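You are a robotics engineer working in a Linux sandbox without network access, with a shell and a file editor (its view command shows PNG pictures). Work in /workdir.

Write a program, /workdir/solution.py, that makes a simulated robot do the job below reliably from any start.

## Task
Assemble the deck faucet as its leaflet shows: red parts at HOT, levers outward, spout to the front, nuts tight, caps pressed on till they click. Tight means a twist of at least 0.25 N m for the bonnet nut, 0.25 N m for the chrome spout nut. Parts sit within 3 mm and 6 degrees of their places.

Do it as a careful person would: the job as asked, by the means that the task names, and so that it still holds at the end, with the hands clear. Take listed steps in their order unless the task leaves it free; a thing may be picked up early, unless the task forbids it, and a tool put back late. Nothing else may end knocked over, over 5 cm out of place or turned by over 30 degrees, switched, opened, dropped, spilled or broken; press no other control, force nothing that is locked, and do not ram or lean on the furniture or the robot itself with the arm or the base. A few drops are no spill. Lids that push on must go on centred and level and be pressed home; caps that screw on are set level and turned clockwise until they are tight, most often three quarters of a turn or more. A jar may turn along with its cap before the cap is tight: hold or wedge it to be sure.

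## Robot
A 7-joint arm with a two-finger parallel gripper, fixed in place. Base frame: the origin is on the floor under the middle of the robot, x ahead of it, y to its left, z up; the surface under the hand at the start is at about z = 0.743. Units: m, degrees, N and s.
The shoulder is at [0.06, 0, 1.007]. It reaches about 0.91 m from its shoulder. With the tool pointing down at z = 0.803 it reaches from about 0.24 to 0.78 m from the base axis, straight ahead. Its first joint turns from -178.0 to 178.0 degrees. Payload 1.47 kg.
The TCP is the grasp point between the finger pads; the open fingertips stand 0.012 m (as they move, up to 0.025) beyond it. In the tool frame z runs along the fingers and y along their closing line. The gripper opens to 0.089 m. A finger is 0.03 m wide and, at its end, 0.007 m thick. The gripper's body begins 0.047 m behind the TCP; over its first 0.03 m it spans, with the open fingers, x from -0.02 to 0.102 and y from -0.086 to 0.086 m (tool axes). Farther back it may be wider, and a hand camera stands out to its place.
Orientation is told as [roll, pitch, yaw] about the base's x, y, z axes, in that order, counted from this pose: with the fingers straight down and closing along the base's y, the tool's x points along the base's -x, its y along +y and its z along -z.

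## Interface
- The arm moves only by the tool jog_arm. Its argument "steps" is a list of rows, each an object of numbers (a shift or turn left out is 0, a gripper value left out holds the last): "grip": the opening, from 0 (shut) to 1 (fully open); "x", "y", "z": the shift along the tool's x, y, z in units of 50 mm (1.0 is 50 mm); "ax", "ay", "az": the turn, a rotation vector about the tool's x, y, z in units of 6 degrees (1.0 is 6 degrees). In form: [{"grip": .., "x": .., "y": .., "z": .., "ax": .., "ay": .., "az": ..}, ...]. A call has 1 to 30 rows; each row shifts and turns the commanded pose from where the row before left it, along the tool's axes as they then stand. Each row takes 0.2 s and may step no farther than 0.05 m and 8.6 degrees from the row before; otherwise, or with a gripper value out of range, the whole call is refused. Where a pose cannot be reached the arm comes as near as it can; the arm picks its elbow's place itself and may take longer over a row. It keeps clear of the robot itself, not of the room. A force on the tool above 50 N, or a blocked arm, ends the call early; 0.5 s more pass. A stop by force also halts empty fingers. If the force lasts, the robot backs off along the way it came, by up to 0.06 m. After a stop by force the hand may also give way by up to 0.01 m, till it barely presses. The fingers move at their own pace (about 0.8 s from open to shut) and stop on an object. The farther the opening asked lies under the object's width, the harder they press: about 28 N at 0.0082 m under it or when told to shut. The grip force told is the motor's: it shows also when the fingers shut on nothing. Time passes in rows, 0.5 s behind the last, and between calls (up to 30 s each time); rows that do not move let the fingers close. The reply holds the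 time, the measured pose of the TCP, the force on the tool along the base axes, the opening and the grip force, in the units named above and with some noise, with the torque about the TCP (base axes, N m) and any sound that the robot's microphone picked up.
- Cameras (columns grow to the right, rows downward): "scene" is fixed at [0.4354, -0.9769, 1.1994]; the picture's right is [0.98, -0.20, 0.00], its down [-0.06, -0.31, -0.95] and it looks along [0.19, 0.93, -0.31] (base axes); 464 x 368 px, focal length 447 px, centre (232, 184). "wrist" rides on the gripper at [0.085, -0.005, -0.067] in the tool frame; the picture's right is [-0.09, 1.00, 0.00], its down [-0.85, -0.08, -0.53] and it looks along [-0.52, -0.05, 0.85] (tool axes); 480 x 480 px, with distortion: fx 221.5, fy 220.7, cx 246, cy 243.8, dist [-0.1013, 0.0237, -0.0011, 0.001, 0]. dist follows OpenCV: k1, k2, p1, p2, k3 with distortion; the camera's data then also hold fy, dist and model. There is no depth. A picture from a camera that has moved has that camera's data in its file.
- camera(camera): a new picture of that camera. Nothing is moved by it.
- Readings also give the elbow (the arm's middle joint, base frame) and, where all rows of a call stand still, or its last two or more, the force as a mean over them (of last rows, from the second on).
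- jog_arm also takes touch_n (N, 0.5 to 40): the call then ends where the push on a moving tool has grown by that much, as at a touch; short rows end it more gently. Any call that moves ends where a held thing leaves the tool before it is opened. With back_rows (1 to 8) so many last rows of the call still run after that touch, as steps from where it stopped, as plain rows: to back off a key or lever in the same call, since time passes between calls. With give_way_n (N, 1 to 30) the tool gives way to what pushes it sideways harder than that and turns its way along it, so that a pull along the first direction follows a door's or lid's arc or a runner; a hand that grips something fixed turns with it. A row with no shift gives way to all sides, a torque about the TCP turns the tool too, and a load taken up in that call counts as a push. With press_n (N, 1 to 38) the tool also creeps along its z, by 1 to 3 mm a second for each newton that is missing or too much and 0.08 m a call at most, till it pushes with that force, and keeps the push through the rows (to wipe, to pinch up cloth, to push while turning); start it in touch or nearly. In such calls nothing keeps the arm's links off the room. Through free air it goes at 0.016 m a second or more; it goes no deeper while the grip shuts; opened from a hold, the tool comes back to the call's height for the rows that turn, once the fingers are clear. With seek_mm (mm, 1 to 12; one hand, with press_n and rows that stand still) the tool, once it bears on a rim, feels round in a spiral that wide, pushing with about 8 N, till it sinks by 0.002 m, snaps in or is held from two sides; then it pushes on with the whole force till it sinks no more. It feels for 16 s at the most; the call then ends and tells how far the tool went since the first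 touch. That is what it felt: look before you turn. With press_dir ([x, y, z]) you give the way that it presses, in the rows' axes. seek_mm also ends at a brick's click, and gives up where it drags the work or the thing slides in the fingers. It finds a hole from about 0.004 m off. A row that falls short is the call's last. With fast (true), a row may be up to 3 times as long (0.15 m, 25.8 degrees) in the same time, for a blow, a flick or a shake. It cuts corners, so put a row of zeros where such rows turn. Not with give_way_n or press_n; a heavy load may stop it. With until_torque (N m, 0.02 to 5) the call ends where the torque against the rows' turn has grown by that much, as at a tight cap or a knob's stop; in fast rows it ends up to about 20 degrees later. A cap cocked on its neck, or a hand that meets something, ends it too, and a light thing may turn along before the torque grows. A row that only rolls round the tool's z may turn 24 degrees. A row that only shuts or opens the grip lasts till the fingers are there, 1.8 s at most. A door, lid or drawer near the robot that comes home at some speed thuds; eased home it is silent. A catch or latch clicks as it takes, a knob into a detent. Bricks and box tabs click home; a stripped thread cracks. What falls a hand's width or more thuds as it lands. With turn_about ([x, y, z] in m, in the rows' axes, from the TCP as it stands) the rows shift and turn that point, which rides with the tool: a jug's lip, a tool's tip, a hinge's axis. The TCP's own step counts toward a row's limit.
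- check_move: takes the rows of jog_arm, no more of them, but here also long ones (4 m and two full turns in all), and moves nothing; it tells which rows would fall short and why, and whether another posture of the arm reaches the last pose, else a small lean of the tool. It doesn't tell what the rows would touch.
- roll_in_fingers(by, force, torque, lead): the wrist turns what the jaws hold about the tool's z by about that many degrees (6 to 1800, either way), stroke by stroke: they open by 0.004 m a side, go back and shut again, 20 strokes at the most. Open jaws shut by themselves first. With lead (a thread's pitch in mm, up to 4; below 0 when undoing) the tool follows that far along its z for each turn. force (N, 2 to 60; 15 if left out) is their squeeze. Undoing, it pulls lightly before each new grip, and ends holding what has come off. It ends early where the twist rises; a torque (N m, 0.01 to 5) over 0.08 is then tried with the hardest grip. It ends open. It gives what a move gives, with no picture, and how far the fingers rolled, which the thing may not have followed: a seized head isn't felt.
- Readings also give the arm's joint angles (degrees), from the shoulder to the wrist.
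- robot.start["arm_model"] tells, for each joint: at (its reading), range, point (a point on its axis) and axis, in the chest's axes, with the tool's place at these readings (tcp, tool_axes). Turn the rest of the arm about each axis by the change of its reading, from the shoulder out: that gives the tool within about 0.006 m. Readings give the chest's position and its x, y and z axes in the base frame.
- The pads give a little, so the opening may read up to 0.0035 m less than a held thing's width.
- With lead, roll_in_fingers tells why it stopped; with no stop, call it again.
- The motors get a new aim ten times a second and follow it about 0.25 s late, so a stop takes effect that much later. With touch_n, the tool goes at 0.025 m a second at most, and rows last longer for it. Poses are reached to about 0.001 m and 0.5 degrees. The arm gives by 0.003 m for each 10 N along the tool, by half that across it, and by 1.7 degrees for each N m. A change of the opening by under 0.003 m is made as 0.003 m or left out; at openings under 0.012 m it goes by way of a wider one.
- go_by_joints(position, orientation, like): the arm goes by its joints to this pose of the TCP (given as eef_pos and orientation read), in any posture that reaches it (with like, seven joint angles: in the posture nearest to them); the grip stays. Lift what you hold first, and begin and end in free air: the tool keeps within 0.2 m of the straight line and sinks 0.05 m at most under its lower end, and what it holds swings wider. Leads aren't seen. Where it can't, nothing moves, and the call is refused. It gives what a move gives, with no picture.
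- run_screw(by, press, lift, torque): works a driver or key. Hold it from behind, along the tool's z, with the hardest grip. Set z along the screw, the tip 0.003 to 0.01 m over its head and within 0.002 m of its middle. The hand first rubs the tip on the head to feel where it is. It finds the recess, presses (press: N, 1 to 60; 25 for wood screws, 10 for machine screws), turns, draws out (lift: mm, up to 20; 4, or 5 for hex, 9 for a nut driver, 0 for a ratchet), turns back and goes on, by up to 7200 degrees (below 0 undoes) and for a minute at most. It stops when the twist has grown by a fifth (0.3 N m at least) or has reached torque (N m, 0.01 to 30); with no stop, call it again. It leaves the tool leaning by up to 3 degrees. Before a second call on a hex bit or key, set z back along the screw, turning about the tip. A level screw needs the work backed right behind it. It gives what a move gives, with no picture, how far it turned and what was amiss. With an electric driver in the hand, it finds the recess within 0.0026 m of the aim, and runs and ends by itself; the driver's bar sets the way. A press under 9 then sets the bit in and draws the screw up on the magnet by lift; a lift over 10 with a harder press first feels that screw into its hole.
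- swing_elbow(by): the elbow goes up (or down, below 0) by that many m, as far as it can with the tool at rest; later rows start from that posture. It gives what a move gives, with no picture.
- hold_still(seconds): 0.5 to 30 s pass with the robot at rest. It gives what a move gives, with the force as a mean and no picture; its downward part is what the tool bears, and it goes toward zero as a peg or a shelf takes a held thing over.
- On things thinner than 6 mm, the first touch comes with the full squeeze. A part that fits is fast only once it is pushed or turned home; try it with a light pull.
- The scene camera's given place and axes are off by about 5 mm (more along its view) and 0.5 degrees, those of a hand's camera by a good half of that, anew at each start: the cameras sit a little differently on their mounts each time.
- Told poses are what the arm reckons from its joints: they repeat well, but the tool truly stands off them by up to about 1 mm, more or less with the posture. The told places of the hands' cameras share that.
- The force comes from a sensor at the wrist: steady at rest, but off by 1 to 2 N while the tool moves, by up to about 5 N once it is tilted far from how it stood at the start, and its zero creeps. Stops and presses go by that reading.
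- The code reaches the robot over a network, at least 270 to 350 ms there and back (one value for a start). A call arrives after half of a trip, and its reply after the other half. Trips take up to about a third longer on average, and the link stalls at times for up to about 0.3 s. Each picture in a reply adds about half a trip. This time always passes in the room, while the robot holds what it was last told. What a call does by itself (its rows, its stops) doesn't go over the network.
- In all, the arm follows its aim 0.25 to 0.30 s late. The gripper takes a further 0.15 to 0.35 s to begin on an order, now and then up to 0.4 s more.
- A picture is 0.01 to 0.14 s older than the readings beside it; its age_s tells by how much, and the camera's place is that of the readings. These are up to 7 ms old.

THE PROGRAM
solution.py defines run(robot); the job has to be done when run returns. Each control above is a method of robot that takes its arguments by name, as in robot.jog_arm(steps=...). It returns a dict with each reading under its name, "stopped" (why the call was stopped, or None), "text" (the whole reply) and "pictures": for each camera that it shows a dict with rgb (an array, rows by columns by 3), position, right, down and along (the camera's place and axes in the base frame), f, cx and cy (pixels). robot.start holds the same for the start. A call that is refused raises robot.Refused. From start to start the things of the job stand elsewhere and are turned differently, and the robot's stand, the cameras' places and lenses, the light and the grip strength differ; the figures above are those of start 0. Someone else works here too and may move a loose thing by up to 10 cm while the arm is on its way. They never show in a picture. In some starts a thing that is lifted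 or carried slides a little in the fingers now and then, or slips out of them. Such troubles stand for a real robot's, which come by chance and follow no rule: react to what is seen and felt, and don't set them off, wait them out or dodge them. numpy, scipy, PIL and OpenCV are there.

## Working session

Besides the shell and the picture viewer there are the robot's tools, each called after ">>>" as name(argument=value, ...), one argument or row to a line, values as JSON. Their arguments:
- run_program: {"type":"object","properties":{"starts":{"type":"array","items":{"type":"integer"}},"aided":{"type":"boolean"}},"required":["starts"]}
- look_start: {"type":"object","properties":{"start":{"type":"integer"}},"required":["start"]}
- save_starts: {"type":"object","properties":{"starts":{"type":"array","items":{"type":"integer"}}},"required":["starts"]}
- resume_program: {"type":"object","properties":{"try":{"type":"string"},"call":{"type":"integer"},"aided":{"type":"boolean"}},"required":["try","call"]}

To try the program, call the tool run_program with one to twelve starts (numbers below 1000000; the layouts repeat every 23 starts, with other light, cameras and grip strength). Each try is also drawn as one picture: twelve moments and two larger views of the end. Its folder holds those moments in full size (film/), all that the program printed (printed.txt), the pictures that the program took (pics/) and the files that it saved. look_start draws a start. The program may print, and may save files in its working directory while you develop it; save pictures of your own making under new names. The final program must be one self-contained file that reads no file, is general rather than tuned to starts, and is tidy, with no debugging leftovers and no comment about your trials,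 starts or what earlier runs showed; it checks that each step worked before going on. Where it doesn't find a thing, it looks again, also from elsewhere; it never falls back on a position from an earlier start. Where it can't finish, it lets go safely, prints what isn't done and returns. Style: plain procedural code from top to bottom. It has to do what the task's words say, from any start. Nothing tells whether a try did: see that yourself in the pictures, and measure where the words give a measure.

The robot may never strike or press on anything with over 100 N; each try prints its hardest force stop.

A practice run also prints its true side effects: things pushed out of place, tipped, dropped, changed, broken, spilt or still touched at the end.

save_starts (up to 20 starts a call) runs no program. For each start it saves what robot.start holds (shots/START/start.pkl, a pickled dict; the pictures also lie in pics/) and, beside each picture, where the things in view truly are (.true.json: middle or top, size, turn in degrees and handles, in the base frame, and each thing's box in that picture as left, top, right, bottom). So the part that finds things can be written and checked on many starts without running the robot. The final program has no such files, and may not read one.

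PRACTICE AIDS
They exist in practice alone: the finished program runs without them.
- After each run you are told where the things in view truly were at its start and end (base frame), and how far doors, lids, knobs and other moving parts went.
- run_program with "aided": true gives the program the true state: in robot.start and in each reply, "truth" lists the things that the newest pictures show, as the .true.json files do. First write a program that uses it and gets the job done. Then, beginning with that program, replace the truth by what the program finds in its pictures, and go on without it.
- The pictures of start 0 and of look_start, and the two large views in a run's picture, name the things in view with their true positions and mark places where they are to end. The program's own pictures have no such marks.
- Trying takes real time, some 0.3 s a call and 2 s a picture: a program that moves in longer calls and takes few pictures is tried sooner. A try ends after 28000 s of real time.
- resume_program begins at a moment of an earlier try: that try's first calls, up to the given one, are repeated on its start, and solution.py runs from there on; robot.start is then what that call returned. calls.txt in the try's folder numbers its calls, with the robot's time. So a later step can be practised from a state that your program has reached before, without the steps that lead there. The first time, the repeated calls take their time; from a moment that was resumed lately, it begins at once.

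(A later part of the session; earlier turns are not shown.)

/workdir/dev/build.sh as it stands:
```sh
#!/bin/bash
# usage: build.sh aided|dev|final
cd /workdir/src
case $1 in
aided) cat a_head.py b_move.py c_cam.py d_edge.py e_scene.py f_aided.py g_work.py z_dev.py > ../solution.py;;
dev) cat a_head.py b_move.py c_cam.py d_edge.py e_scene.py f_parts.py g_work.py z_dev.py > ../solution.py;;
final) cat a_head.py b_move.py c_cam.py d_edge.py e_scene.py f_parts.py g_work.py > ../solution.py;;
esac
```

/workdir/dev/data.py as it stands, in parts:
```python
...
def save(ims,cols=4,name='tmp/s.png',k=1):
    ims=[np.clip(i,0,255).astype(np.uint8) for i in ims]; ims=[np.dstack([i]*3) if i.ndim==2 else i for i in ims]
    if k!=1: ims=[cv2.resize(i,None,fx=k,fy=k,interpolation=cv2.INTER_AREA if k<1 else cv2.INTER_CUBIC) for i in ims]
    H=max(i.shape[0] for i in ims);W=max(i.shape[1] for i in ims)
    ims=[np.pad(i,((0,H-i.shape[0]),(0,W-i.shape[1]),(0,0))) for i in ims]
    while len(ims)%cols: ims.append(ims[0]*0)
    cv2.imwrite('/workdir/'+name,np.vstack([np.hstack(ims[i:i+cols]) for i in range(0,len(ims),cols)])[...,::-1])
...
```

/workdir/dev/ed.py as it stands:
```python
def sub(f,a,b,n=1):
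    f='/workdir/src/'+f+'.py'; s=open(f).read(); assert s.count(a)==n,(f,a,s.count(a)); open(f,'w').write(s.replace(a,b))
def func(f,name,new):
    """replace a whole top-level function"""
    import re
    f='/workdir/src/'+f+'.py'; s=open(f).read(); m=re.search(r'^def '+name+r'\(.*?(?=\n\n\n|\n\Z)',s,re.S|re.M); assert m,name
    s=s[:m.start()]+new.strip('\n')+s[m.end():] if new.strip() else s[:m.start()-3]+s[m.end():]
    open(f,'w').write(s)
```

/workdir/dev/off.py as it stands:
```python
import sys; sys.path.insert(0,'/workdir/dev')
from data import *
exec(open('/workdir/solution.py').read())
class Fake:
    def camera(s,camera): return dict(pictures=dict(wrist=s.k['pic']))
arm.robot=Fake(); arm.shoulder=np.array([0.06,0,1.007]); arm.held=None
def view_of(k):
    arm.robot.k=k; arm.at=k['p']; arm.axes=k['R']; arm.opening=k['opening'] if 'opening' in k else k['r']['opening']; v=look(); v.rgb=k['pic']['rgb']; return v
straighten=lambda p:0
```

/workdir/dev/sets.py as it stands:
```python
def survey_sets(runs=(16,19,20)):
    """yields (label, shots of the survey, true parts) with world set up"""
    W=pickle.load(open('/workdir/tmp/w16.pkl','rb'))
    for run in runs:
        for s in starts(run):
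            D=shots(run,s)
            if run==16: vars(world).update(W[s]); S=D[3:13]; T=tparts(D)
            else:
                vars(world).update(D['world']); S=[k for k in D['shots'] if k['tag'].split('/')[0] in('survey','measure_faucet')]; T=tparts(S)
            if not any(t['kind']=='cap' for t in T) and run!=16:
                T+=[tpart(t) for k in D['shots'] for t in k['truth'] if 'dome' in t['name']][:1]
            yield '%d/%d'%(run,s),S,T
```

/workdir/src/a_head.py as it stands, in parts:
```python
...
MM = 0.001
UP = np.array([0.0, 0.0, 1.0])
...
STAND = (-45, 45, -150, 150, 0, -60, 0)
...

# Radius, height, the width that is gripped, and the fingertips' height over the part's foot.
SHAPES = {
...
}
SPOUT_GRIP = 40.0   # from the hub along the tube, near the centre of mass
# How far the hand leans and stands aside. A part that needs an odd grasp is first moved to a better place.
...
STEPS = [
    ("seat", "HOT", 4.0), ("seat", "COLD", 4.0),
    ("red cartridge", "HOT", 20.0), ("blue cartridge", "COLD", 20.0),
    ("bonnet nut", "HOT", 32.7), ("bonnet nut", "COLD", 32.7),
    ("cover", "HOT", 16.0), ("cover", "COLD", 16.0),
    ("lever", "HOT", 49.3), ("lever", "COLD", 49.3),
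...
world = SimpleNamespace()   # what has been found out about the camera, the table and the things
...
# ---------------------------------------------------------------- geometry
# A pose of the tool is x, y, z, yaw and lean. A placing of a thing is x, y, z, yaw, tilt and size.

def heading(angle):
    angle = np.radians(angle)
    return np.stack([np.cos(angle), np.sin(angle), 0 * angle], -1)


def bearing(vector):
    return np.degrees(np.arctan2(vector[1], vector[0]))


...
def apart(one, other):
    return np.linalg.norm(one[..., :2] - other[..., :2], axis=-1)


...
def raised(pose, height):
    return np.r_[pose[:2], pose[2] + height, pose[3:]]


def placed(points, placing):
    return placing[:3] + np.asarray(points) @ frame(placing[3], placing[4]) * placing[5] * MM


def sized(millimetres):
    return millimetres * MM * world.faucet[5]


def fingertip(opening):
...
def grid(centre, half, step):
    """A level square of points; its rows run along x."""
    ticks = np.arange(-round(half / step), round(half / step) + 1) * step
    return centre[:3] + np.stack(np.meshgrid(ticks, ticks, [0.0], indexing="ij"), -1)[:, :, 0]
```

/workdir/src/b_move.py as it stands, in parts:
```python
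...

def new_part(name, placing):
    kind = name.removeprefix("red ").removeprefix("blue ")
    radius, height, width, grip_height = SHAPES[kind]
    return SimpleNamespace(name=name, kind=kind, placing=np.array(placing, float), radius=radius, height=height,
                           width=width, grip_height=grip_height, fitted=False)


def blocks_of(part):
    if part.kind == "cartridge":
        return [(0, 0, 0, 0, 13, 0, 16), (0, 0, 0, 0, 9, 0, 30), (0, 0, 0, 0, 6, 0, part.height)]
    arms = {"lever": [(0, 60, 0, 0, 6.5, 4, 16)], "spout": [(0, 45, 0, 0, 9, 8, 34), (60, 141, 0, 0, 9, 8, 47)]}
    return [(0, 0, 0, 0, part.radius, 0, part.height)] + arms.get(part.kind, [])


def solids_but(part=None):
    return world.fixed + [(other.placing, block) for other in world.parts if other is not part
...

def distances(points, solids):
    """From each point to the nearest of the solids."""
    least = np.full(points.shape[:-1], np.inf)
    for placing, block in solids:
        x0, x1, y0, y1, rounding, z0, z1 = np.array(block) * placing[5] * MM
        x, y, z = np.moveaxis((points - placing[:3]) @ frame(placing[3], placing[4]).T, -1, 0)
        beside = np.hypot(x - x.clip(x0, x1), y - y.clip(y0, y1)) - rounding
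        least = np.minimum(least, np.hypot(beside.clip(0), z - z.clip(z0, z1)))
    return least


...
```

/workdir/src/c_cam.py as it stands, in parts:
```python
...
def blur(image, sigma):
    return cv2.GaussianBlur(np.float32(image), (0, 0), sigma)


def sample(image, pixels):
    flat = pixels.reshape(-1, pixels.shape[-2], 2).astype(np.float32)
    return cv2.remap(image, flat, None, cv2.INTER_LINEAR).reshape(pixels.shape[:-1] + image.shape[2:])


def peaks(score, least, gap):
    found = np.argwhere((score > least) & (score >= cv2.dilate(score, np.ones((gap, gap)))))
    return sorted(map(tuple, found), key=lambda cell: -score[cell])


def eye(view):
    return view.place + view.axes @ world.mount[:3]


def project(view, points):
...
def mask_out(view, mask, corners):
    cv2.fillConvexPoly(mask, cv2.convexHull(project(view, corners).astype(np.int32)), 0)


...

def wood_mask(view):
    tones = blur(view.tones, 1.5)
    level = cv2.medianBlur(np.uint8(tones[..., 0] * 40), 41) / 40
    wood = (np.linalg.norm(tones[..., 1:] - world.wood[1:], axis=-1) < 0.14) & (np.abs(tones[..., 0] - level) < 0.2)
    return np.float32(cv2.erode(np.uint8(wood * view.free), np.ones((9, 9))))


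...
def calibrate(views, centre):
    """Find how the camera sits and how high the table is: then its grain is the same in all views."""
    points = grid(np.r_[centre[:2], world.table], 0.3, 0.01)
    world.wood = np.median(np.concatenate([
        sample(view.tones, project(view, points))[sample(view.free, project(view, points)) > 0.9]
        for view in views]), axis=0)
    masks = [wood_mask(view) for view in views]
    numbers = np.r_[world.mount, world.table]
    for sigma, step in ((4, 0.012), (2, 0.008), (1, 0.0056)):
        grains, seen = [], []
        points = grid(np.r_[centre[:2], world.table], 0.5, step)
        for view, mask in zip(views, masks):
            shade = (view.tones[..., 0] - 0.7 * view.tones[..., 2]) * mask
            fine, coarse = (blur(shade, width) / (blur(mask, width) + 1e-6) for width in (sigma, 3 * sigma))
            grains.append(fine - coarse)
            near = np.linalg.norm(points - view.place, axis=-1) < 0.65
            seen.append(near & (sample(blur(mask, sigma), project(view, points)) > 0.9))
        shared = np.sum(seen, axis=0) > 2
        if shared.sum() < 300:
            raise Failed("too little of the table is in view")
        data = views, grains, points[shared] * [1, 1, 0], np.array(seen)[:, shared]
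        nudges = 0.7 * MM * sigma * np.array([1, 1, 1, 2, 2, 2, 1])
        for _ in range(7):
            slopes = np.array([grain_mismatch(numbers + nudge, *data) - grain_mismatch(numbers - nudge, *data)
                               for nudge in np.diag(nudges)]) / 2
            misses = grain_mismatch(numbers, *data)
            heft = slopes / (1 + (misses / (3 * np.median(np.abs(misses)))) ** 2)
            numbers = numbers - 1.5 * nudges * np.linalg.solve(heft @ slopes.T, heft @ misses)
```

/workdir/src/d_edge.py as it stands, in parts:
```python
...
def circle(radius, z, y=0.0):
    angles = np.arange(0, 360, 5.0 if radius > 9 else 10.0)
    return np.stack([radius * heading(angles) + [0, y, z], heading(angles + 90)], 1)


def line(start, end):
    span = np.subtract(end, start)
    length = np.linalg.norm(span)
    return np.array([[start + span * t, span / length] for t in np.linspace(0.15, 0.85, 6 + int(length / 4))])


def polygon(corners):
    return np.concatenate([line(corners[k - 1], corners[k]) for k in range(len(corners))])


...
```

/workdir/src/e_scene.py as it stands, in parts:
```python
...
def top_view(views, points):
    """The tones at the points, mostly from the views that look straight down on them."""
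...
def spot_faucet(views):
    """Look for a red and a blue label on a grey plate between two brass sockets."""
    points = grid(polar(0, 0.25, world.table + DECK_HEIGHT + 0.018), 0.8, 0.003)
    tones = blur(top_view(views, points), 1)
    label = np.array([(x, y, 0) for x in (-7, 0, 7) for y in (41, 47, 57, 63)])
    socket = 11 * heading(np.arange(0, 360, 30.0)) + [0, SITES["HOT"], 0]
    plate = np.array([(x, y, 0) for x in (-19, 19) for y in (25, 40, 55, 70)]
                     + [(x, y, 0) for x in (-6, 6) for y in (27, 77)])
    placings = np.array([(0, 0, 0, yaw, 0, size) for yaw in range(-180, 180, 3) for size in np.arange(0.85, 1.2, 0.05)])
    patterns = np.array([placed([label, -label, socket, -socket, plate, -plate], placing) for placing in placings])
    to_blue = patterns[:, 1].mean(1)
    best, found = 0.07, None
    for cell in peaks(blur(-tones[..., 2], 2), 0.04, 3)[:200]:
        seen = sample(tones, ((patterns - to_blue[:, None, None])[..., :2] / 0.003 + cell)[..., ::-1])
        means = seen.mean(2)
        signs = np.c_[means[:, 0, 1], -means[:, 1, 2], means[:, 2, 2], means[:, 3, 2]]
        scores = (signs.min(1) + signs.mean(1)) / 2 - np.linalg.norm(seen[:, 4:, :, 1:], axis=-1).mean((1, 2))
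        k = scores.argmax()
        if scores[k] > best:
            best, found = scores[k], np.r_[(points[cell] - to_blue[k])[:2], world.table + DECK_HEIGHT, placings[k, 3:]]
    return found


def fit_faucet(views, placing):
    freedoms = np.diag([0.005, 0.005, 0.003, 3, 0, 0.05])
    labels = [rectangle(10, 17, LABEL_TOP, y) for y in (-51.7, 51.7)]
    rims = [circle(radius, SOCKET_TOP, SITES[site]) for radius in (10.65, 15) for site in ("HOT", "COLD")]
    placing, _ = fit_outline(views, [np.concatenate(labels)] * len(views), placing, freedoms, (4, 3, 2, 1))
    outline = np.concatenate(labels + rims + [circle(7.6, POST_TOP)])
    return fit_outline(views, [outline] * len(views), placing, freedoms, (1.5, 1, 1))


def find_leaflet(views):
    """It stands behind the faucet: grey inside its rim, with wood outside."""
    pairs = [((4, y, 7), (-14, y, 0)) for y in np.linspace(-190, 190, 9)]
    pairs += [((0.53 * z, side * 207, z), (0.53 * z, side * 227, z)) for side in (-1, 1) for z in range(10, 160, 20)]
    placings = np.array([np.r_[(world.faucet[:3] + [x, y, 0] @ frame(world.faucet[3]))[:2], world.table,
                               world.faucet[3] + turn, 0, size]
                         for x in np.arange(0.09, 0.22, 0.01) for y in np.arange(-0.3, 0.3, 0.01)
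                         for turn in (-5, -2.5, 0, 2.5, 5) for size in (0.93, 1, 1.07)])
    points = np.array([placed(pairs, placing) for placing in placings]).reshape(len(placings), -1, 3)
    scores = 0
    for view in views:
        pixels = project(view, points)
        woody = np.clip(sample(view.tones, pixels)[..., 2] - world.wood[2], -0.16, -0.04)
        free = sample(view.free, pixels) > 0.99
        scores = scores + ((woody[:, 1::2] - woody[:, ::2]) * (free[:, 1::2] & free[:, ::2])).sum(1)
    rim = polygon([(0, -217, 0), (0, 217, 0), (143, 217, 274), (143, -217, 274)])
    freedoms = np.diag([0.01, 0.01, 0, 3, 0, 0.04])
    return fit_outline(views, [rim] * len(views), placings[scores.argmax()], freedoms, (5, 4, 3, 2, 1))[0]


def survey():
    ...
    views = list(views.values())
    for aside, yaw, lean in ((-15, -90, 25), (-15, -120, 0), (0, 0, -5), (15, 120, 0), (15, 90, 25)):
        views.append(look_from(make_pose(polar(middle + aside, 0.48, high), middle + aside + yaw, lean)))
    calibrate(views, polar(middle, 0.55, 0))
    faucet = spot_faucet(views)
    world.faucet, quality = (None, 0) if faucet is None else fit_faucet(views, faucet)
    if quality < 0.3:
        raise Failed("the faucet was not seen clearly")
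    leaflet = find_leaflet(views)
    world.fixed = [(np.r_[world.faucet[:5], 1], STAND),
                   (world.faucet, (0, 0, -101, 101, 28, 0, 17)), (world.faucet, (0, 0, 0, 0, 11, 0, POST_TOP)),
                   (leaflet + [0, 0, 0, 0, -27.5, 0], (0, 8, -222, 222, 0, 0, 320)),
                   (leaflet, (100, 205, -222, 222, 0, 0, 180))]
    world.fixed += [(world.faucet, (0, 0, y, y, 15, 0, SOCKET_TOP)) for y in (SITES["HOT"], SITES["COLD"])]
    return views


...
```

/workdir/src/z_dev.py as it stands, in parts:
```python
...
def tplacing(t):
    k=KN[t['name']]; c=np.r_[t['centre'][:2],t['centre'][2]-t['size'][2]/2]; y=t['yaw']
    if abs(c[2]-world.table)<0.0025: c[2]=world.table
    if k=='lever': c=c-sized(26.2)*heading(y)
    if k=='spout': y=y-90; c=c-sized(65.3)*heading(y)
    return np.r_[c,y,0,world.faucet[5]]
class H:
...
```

View /workdir/tmp/s.png

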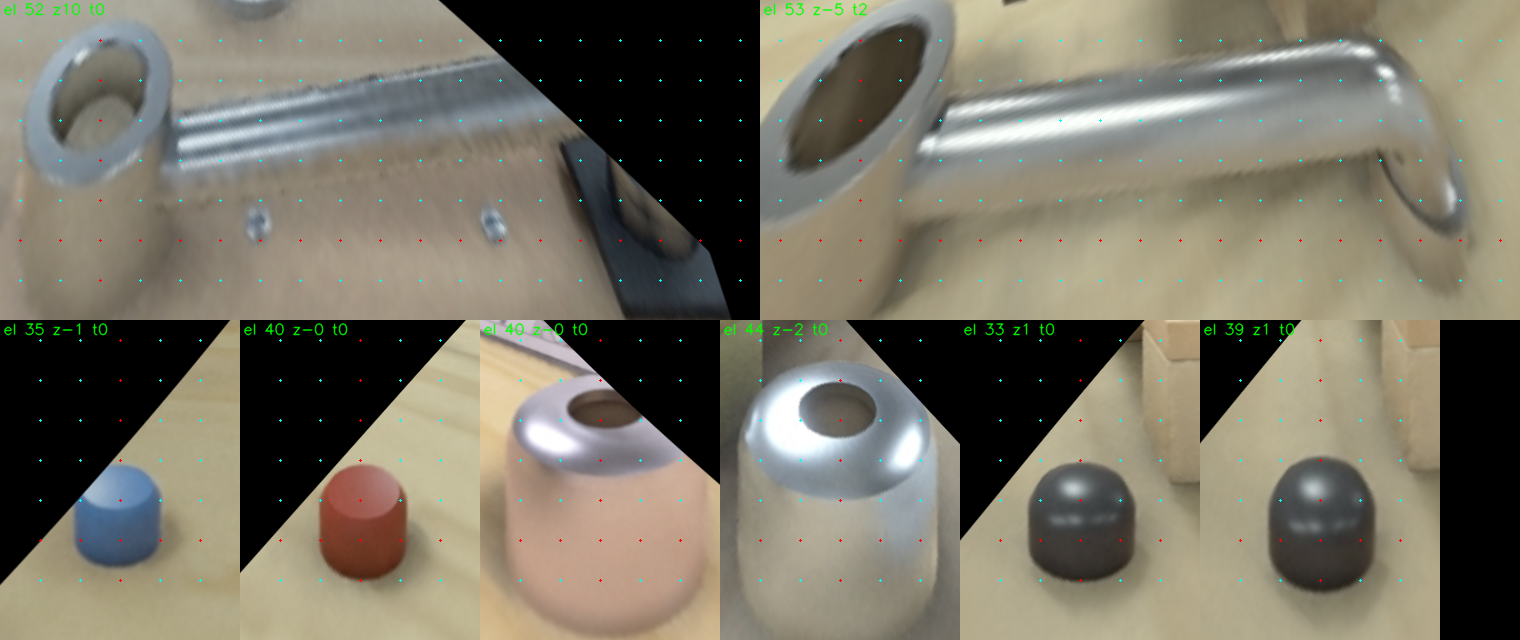

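```bash
cd /workdir && cp -r src tmp/src_v1 && python - <<'E'
exec(open('dev/ed.py').read())
s=open('src/a_head.py').read()
a=s.index('# Radius, height, the width'); b=s.index('SPOUT_GRIP')
s=s[:a]+'''# Each kind of part: material, the width that is gripped, the fingertips' height over its foot,
# and the corners of its section as radius and height.
SHAPES = {
    "seat": ("black", 20.0, 8.5, [(4.7, 0), (10, 0), (10, 16), (4.7, 16)]),
    "cartridge": ("brass", 9.0, 33.0, [(0, 0), (10, 0), (10, 15.5), (13, 15.5), (13, 20), (8.7, 20), (8.7, 31),
                                       (3, 31), (3, 53.4), (0, 53.4)]),
    "bonnet nut": ("brass", 39.7, 3.0, [(15.3, 0), (19.6, 0), (19.6, 14.9), (9.7, 14.9), (9.7, 11.5), (15.3, 11.5)]),
    "cover": ("chrome", 48.6, 10.0, [(20.8, 0), (24.3, 0), (22.7, 29), (10, 31.9), (10, 28.5), (20, 27)]),
    "lever": ("chrome", 26.6, 3.0, [(0, 0), (13.3, 0), (13.3, 16), (0, 16)]),
    "button": ("colour", 21.9, 2.5, [(3.6, 0), (11, 0), (11, 11), (0, 12.6), (0, 8), (3.6, 8)]),
    "ring": ("white", 35.8, 1.8, [(11, 0), (17.9, 0), (17.9, 7.9), (11, 7.9)]),
    "spout": ("chrome", 16.0, 10.0, [(11.2, 0), (17.9, 0), (17.9, 33), (11.2, 33)]),
    "spout nut": ("chrome", 35.8, 2.5, [(8.7, 0), (17.6, 0), (17.6, 12), (8.7, 12)]),
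    "cap": ("black", 26.7, 2.0, [(10, 0), (13.4, 0), (13.2, 11.5), (0, 15.9), (0, 11), (10, 10)]),
}
# What is not round: x from and to, half width at these, z from and to, rise along x, and whether it is solid.
BARS = {
    "cartridge": [(-4.5, 4.5, 4.5, 4.5, 31, 46.8, 0, True)],
    "lever": [(12, 65, 5, 7, 0, 10, 0, True), (-4.8, 4.8, 4.8, 4.8, 0, 16, 0, False)],
    "spout": [(16, 145, 7.5, 7.5, 15, 23, 19, True)],
}
COLLAR = (20, 31)   # the coloured stretch of a cartridge
# How a part can lie when it has toppled: tilt and roll.
TOPPLED = {"seat": [(0, 90)], "cartridge": [(0, 106)], "lever": [(-6, 90), (-6, -90), (-5, 180)]}
TOPPLED.update({kind: [(0, 90), (0, 180)] for kind in ("bonnet nut", "cover", "button", "cap")})
# Logarithms of brightness (against the table's), redness and yellowness (against the leaflet's paper).
TONES = {"black": (-0.75, 0, -0.04), "brass": (-0.2, 0.12, 0.53), "chrome": (-0.15, -0.01, -0.03),
         "white": (0.25, 0, 0), "red": (-0.4, 0.75, 0.43), "blue": (-0.3, -0.35, -0.62)}
'''+s[b:]
open('src/a_head.py','w').write(s)
sub('a_head','A placing of a thing is x, y, z, yaw, tilt and size.','A placing of a thing is x, y, z, yaw, tilt, roll and size.')
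func('a_head','frame','''
def frame(yaw, tilt=0.0, roll=0.0):
    """Rows: the axes of a thing whose x points to yaw and rises by tilt, and that is rolled about it."""
    (c, s, _), (cr, sr, _) = heading(tilt), heading(roll)
    side, top = heading(yaw + 90), c * UP - s * heading(yaw)
    return np.array([c * heading(yaw) + s * UP, cr * side + sr * top, cr * top - sr * side])
''')
func('a_head','placed','''
def placed(points, placing):
    return placing[:3] + np.asarray(points) @ frame(*placing[3:6]) * placing[6] * MM


def unplaced(points, placing):
    return (points - placing[:3]) @ frame(*placing[3:6]).T / (placing[6] * MM)
''')
sub('a_head','world.faucet[5]','world.faucet[6]')
func('b_move','new_part','''
def new_part(name, placing=None):
    kind = name.removeprefix("red ").removeprefix("blue ")
    material, width, grip_height, section = SHAPES[kind]
    radius, height = np.max(section, axis=0)
    return SimpleNamespace(name=name, kind=kind, material=material, section=section, bars=BARS.get(kind, []),
                           radius=radius, height=height, width=width, grip_height=grip_height,
                           placing=placing, fitted=False)
''')
func('b_move','blocks_of','''
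def blocks_of(part):
    discs = [(0, 0, 0, 0, radius, 0, z) for radius, z in part.section
             if sum(other[0] >= radius and other[1] >= z for other in part.section) == 1]
    more = {"cartridge": [(0, 0, 0, 0, 6, 0, 47)], "lever": [(0, 59, 0, 0, 7, 0, 10)],
            "spout": [(0, 45, 0, 0, 8, 12, 34), (60, 140, 0, 0, 8, 4, 47)]}
    return discs + more.get(part.kind, [])
''')
func('b_move','distances','''
def distances(points, solids):
    """From each point to the nearest of the solids."""
    least = np.full(points.shape[:-1], np.inf)
    for placing, (x0, x1, y0, y1, rounding, z0, z1) in solids:
        x, y, z = np.moveaxis(unplaced(points, placing), -1, 0)
        beside = np.hypot(x - x.clip(x0, x1), y - y.clip(y0, y1)) - rounding
        least = np.minimum(least, np.hypot(beside.clip(0), z - z.clip(z0, z1)) * placing[6] * MM)
    return least
''')
sub('e_scene','placings = np.array([(0, 0, 0, yaw, 0, size) for yaw in range(-180, 180, 3) for size in np.arange(0.85, 1.2, 0.05)])','''placings = np.array([(0, 0, 0, yaw, 0, 0, size)
                         for yaw in range(-180, 180, 3) for size in np.arange(0.85, 1.2, 0.05)])''')
sub('e_scene','0.003, 3, 0, 0.05]','0.003, 3, 0, 0, 0.05]')
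sub('e_scene','turn, 0, size]','turn, 0, 0, size]')
sub('e_scene','(0.93, 1, 1.07)','(0.9, 0.96, 1.02, 1.08)')
sub('e_scene','0, 3, 0, 0.04]','0, 3, 0, 0, 0.04]')
sub('e_scene','np.r_[world.faucet[:5], 1]','np.r_[world.faucet[:6], 1]')
sub('e_scene','-27.5, 0]','-27.5, 0, 0]')
sub('e_scene','''    leaflet = find_leaflet(views)
''','''    leaflet = find_leaflet(views)
    world.paper = median_tones(views, placed([(0.52 * z, y, z) for z in range(20, 200, 10)
                                              for y in range(-180, 181, 20)], leaflet))
''')
sub('c_cam','''    points = grid(np.r_[centre[:2], world.table], 0.3, 0.01)
    world.wood = np.median(np.concatenate([
        sample(view.tones, project(view, points))[sample(view.free, project(view, points)) > 0.9]
        for view in views]), axis=0)
''','''    world.wood = median_tones(views, grid(np.r_[centre[:2], world.table], 0.3, 0.01))
''')
sub('c_cam','def wood_mask','''def median_tones(views, points):
    return np.median(np.concatenate([
        sample(view.tones, project(view, points))[sample(view.free, project(view, points)) > 0.9]
        for view in views]), axis=0)


def wood_mask''')
E
cat > src/f_parts.py <<'E'


# ---------------------------------------------------------------- how the parts look

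def matter(part, points):
    """For points in the part's own frame: which are well inside it, and which are in it or its hollows."""
    section = np.zeros((260, 130), np.uint8)
    cv2.fillPoly(section, [np.int32(np.round(np.add(part.section, (0, 5)) * 4))], 1)
    section = cv2.erode(section, np.ones((5, 5)))
    x, y, z = np.moveaxis(points, -1, 0)
    cells = np.int32(z * 4 + 20.5).clip(0, 259), np.int32(np.hypot(x, y) * 4 + 0.5).clip(0, 129)
    solid, hull = section[cells] > 0, np.maximum.accumulate(section[:, ::-1], axis=1)[:, ::-1][cells] > 0
    for x0, x1, half0, half1, z0, z1, rise, filled in part.bars:
        share, skin = (x - x0) / (x1 - x0), 0.5 if filled else -0.5
        depth = np.min([x - x0, x1 - x, half0 + share * (half1 - half0) - np.abs(y),
                        z - share * rise - z0, z1 + share * rise - z], axis=0)
        solid[depth > skin] = filled
    return solid, hull


def creases(part):
    edges = [circle(radius, z) for radius, z in part.section if radius]
    for x0, x1, half0, half1, z0, z1, rise, _ in part.bars:
        corners = np.array([(x0, -half0, 0), (x1, -half1, rise), (x1, half1, rise), (x0, half0, 0)])
        edges += [polygon(corners + z * UP) for z in (z0, z1)]
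        edges += [line(corner + z0 * UP, corner + z1 * UP) for corner in corners]
    return np.concatenate(edges)


def outline_of(part, placing, view):
    """The creases and flanks of a part that it does not hide itself."""
    camera, edges = unplaced(eye(view), placing), [creases(part)]
    for (r0, z0), (r1, z1) in zip(part.section, part.section[1:]):
        if z1 - z0 > abs(r1 - r0) and r0 < np.hypot(*camera[:2]):
            spread = np.degrees(np.arccos(r0 / np.hypot(*camera[:2])))
            edges += [line(r0 * side + z0 * UP, r1 * side + z1 * UP)
                      for side in heading(bearing(camera) + np.array([-spread, spread]))]
    edges = np.concatenate(edges)
    rays = (camera - edges[:, :1]) / np.linalg.norm(camera)
    return edges[~matter(part, edges[:, :1] + rays * np.arange(1, 55, 0.7)[:, None])[0].any(1)]


def resting(part, tilt, roll):
    """The placing of a part that lies so at the table's origin. The spout lies on a stand."""
    placing = np.array([0, 0, 0, 0, tilt, roll, world.faucet[6]])
    return raised(placing, world.table - placed(creases(part)[:, 0], placing)[:, 2].min() + 0.012 * (part.kind == "spout"))


def render(part, placing, points, camera):
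    """How the part stands out from the table where the camera looks through the points."""
    heights = np.arange(placed(creases(part)[:, 0], placing)[:, 2].max() + 4 * MM, world.table, -MM)
    rays = (points - camera)[..., None, :]
    steps = unplaced(camera + rays * ((heights - camera[2]) / rays[..., 2])[..., None], placing)
    solid, hull = matter(part, steps)
    hits = np.take_along_axis(steps, solid.argmax(-1)[..., None, None], axis=2)[:, :, 0]
    colour = TONES.get(part.name.split()[0])
    tones = np.full(hits.shape, TONES.get(part.material, colour))
    if part.kind == "cartridge":
        tones[(hits[..., 2] > COLLAR[0]) & (hits[..., 2] < COLLAR[1])] = colour
    shown = solid.any(-1)
    if part.material == "chrome":   # its walls mirror the table
        shown &= ~matter(part, hits + 2.5 * frame(*placing[3:6])[:, 2])[0]
    tones = (tones + (world.paper - world.wood) * [0, 1, 1]) * shown[..., None]
    tones[..., 0] -= 0.6 * (hull & (solid.cumsum(-1) == 0)).sum(-1) / part.radius
    return tones * TONE_WEIGHTS


def against_table(view):
    """The view with the table's tones taken off, and without what the faucet and the leaflet hide."""
    free = view.free.copy()
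    fitted = [(part.placing, block) for part in world.parts if part.fitted for block in blocks_of(part)]
    for placing, (x0, x1, y0, y1, rounding, z0, z1) in world.fixed + fitted:
        spans = np.linspace((x0 - rounding, y0 - rounding, z0), (x1 + rounding, y1 + rounding, z1), 9)
        corners = placed(np.stack(np.meshgrid(*spans.T), -1).reshape(-1, 3), placing)
        corners = corners[(corners - view.place) @ view.axes[:, 2] > 0.01]
        if len(corners):
            mask_out(view, free, corners)
    woody = np.exp(-(np.linalg.norm(view.tones[..., 1:] - world.wood[1:], axis=-1) / 0.07) ** 2) * free + 1e-9
    wood = blur(view.tones * woody[..., None], 25) / blur(woody, 25)[..., None]
    return SimpleNamespace(**{**vars(view), "free": free, "tones": np.float32((view.tones - wood) * TONE_WEIGHTS)})


def sightings(views, centre, half, step, names, cameras):
    """Compare the table round a centre with each part, lying in each way. Gives likeness and part, best first."""
    found, top_views = [], {}
    for name in names:
        part = new_part(name)
        for tilt, roll in [(0, 0)] + TOPPLED.get(part.kind, []):
            placing = resting(part, tilt, roll)
            corners = placed(creases(part)[:, 0], placing)
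            level = 0.007 * round(min(corners[:, 2].max() - world.table, 0.036 if part.kind == "spout" else 0.026) / 0.007)
            points = grid(np.r_[centre[:2], world.table + level], half, step)
            if level not in top_views:
                top_views[level] = top_view(views, points)
            reach = apart(corners, placing).max()
            patch = grid(points[0, 0] * UP, reach + 0.012, step)
            pattern = blur(np.mean([render(part, placing, patch, camera + points[0, 0] * UP) for camera in cameras], 0), 0.8)
            turns = 1 if roll % 180 == 0 and reach < 0.04 else int(6 * reach / (2.5 * step))
            likeness, yaws = compare(top_views[level], pattern, np.arange(turns) * 360 / turns)
            found += [(likeness[cell], new_part(name, np.r_[points[cell][:2], placing[2], yaws[cell], placing[4:]]))
                      for cell in peaks(likeness, 0.4, 7)[:12]]
    return sorted(found, key=lambda sighting: -sighting[0])


def compare(picture, pattern, yaws):
    """For each cell: how like the pattern the picture is there (1 at best), and at which yaw."""
    support = np.float32(cv2.dilate(np.uint8(np.linalg.norm(pattern, axis=-1) > 0.04),
                                    cv2.getStructuringElement(cv2.MORPH_ELLIPSE, (7, 7))))
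    power = (picture ** 2).sum(-1)
    best, best_yaws = np.zeros_like(power), np.zeros_like(power)
    for yaw in yaws:
        turn = cv2.getRotationMatrix2D((len(pattern) // 2,) * 2, yaw, 1)
        turned, area = (cv2.warpAffine(image, turn, support.shape) for image in (pattern, support))
        shared = sum(cv2.filter2D(picture[..., k], -1, turned[..., k]) for k in range(3))
        likeness = 2 * shared / (cv2.filter2D(power, -1, area) + (turned ** 2).sum())
        best_yaws[likeness > best] = yaw
        best = np.maximum(best, likeness)
    return best, best_yaws
E
python - <<'E'
exec(open('/workdir/dev/ed.py').read())
sub('a_head','SPOUT_GRIP = ','TONE_WEIGHTS = (0.35, 1.2, 1.0)\nSPOUT_GRIP = ')
sub('z_dev','return np.r_[c,y,0,world.faucet[5]]','return np.r_[c,y,0,0,world.faucet[6]]')
E
cat >> dev/sets.py <<'E'
def upgrade(V):
    """old 6-number placings to 7"""
    if len(world.faucet)==6:
        up=lambda p:np.r_[p[:5],0,p[5]]
        world.faucet=up(world.faucet); world.fixed=[(up(p),b) for p,b in world.fixed]; world.fixed[0]=(world.fixed[0][0],STAND)
        world.paper=median_tones(V,placed([(0.52*z,y,z) for z in range(20,200,10) for y in range(-180,181,20)],world.fixed[4][0]))
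    world.parts=[]
NAMES=list(dict.fromkeys(n for n,_,_ in STEPS))
E
dev/build.sh dev; rm -f tmp/s.png; cat > tmp/c.py <<'E'
exec(open('dev/off.py').read()); exec(open('dev/sets.py').read())
cams=[0.42*UP]+[0.42*UP+0.17*heading(a) for a in range(0,360,90)]
for lab,S,T in survey_sets((20,)):
    if lab!='20/15': continue
    V=[view_of(k) for k in S]; upgrade(V); t=time.time(); A=[against_table(v) for v in V]; print(time.time()-t)
    P=[]; c0=compare
    def compare(a,b,c): P.append(b); return c0(a,b,c)
    F=sightings(A,world.faucet,0.6,0.0025,NAMES,cams); print(time.time()-t)
    inv=np.linalg.inv(np.float32([[1/3,1/3,1/3],[1,-1,0],[.5,.5,-1]]).T); rgb=lambda t:np.exp((t/TONE_WEIGHTS+world.wood)@inv)-12
    im=rgb(top_view(A,grid(np.r_[world.faucet[:2],world.table+.014],.6,.0025)))
    sheet=np.zeros((481,300,3)); x=y=h=0
    for p in P:
        if x+len(p)>300: x=0; y+=h; h=0
        sheet[y:y+len(p),x:x+len(p)]=rgb(p); x+=len(p); h=max(h,len(p))
    save([np.hstack([im,sheet])],1,k=2)
    for sc,p in F[:45]:
        t=min(T,key=lambda t:apart(t['at'],p.placing)); d=apart(t['at'],p.placing)
        print('%.2f %s r%d>%s %.0f'%(sc,p.name,p.placing[5],'OK' if t['kind']==p.name else t['kind'] if d<.05 else '-',d*1000),end='; ')
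E
python tmp/c.py
```

```text
0.6508078575134277
21.927958726882935
0.98 red button r180>OK 2; 0.98 red button r0>OK 2; 0.98 blue button r180>OK 3; 0.98 blue button r0>OK 3; 0.93 cap r180>seat 3; 0.93 blue button r90>OK 5; 0.92 blue button r90>OK 8; 0.92 cap r180>OK 5; 0.92 bonnet nut r180>OK 2; 0.92 cap r180>seat 4; 0.92 spout nut r0>ring 2; 0.91 seat r0>OK 3; 0.91 spout nut r0>ring 1; 0.91 cap r0>OK 5; 0.91 cap r90>seat 6; 0.90 cap r0>seat 3; 0.90 bonnet nut r0>OK 2; 0.90 cap r90>seat 8; 0.90 red button r90>OK 7; 0.89 ring r0>OK 1; 0.88 bonnet nut r180>OK 2; 0.88 seat r0>OK 1; 0.88 seat r90>OK 10; 0.88 ring r0>OK 1; 0.88 seat r90>OK 6; 0.88 seat r90>OK 11; 0.88 cap r0>seat 1; 0.87 lever r180>OK 3; 0.86 red cartridge r0>OK 4; 0.86 bonnet nut r0>OK 2; 0.86 lever r0>OK 0; 0.86 cap r90>seat 11; 0.86 cover r180>- 88; 0.86 cap r0>lever 1; 0.85 spout nut r0>OK 0; 0.85 cap r90>seat 1; 0.85 red button r180>red cartridge 1; 0.84 red button r0>red cartridge 1; 0.84 cap r180>lever 1; 0.84 seat r90>OK 12; 0.84 seat r90>OK 10; 0.84 seat r90>OK 7; 0.83 cover r90>- 198; 0.83 cap r90>- 178; 0.82 cover r90>OK 16; 
```

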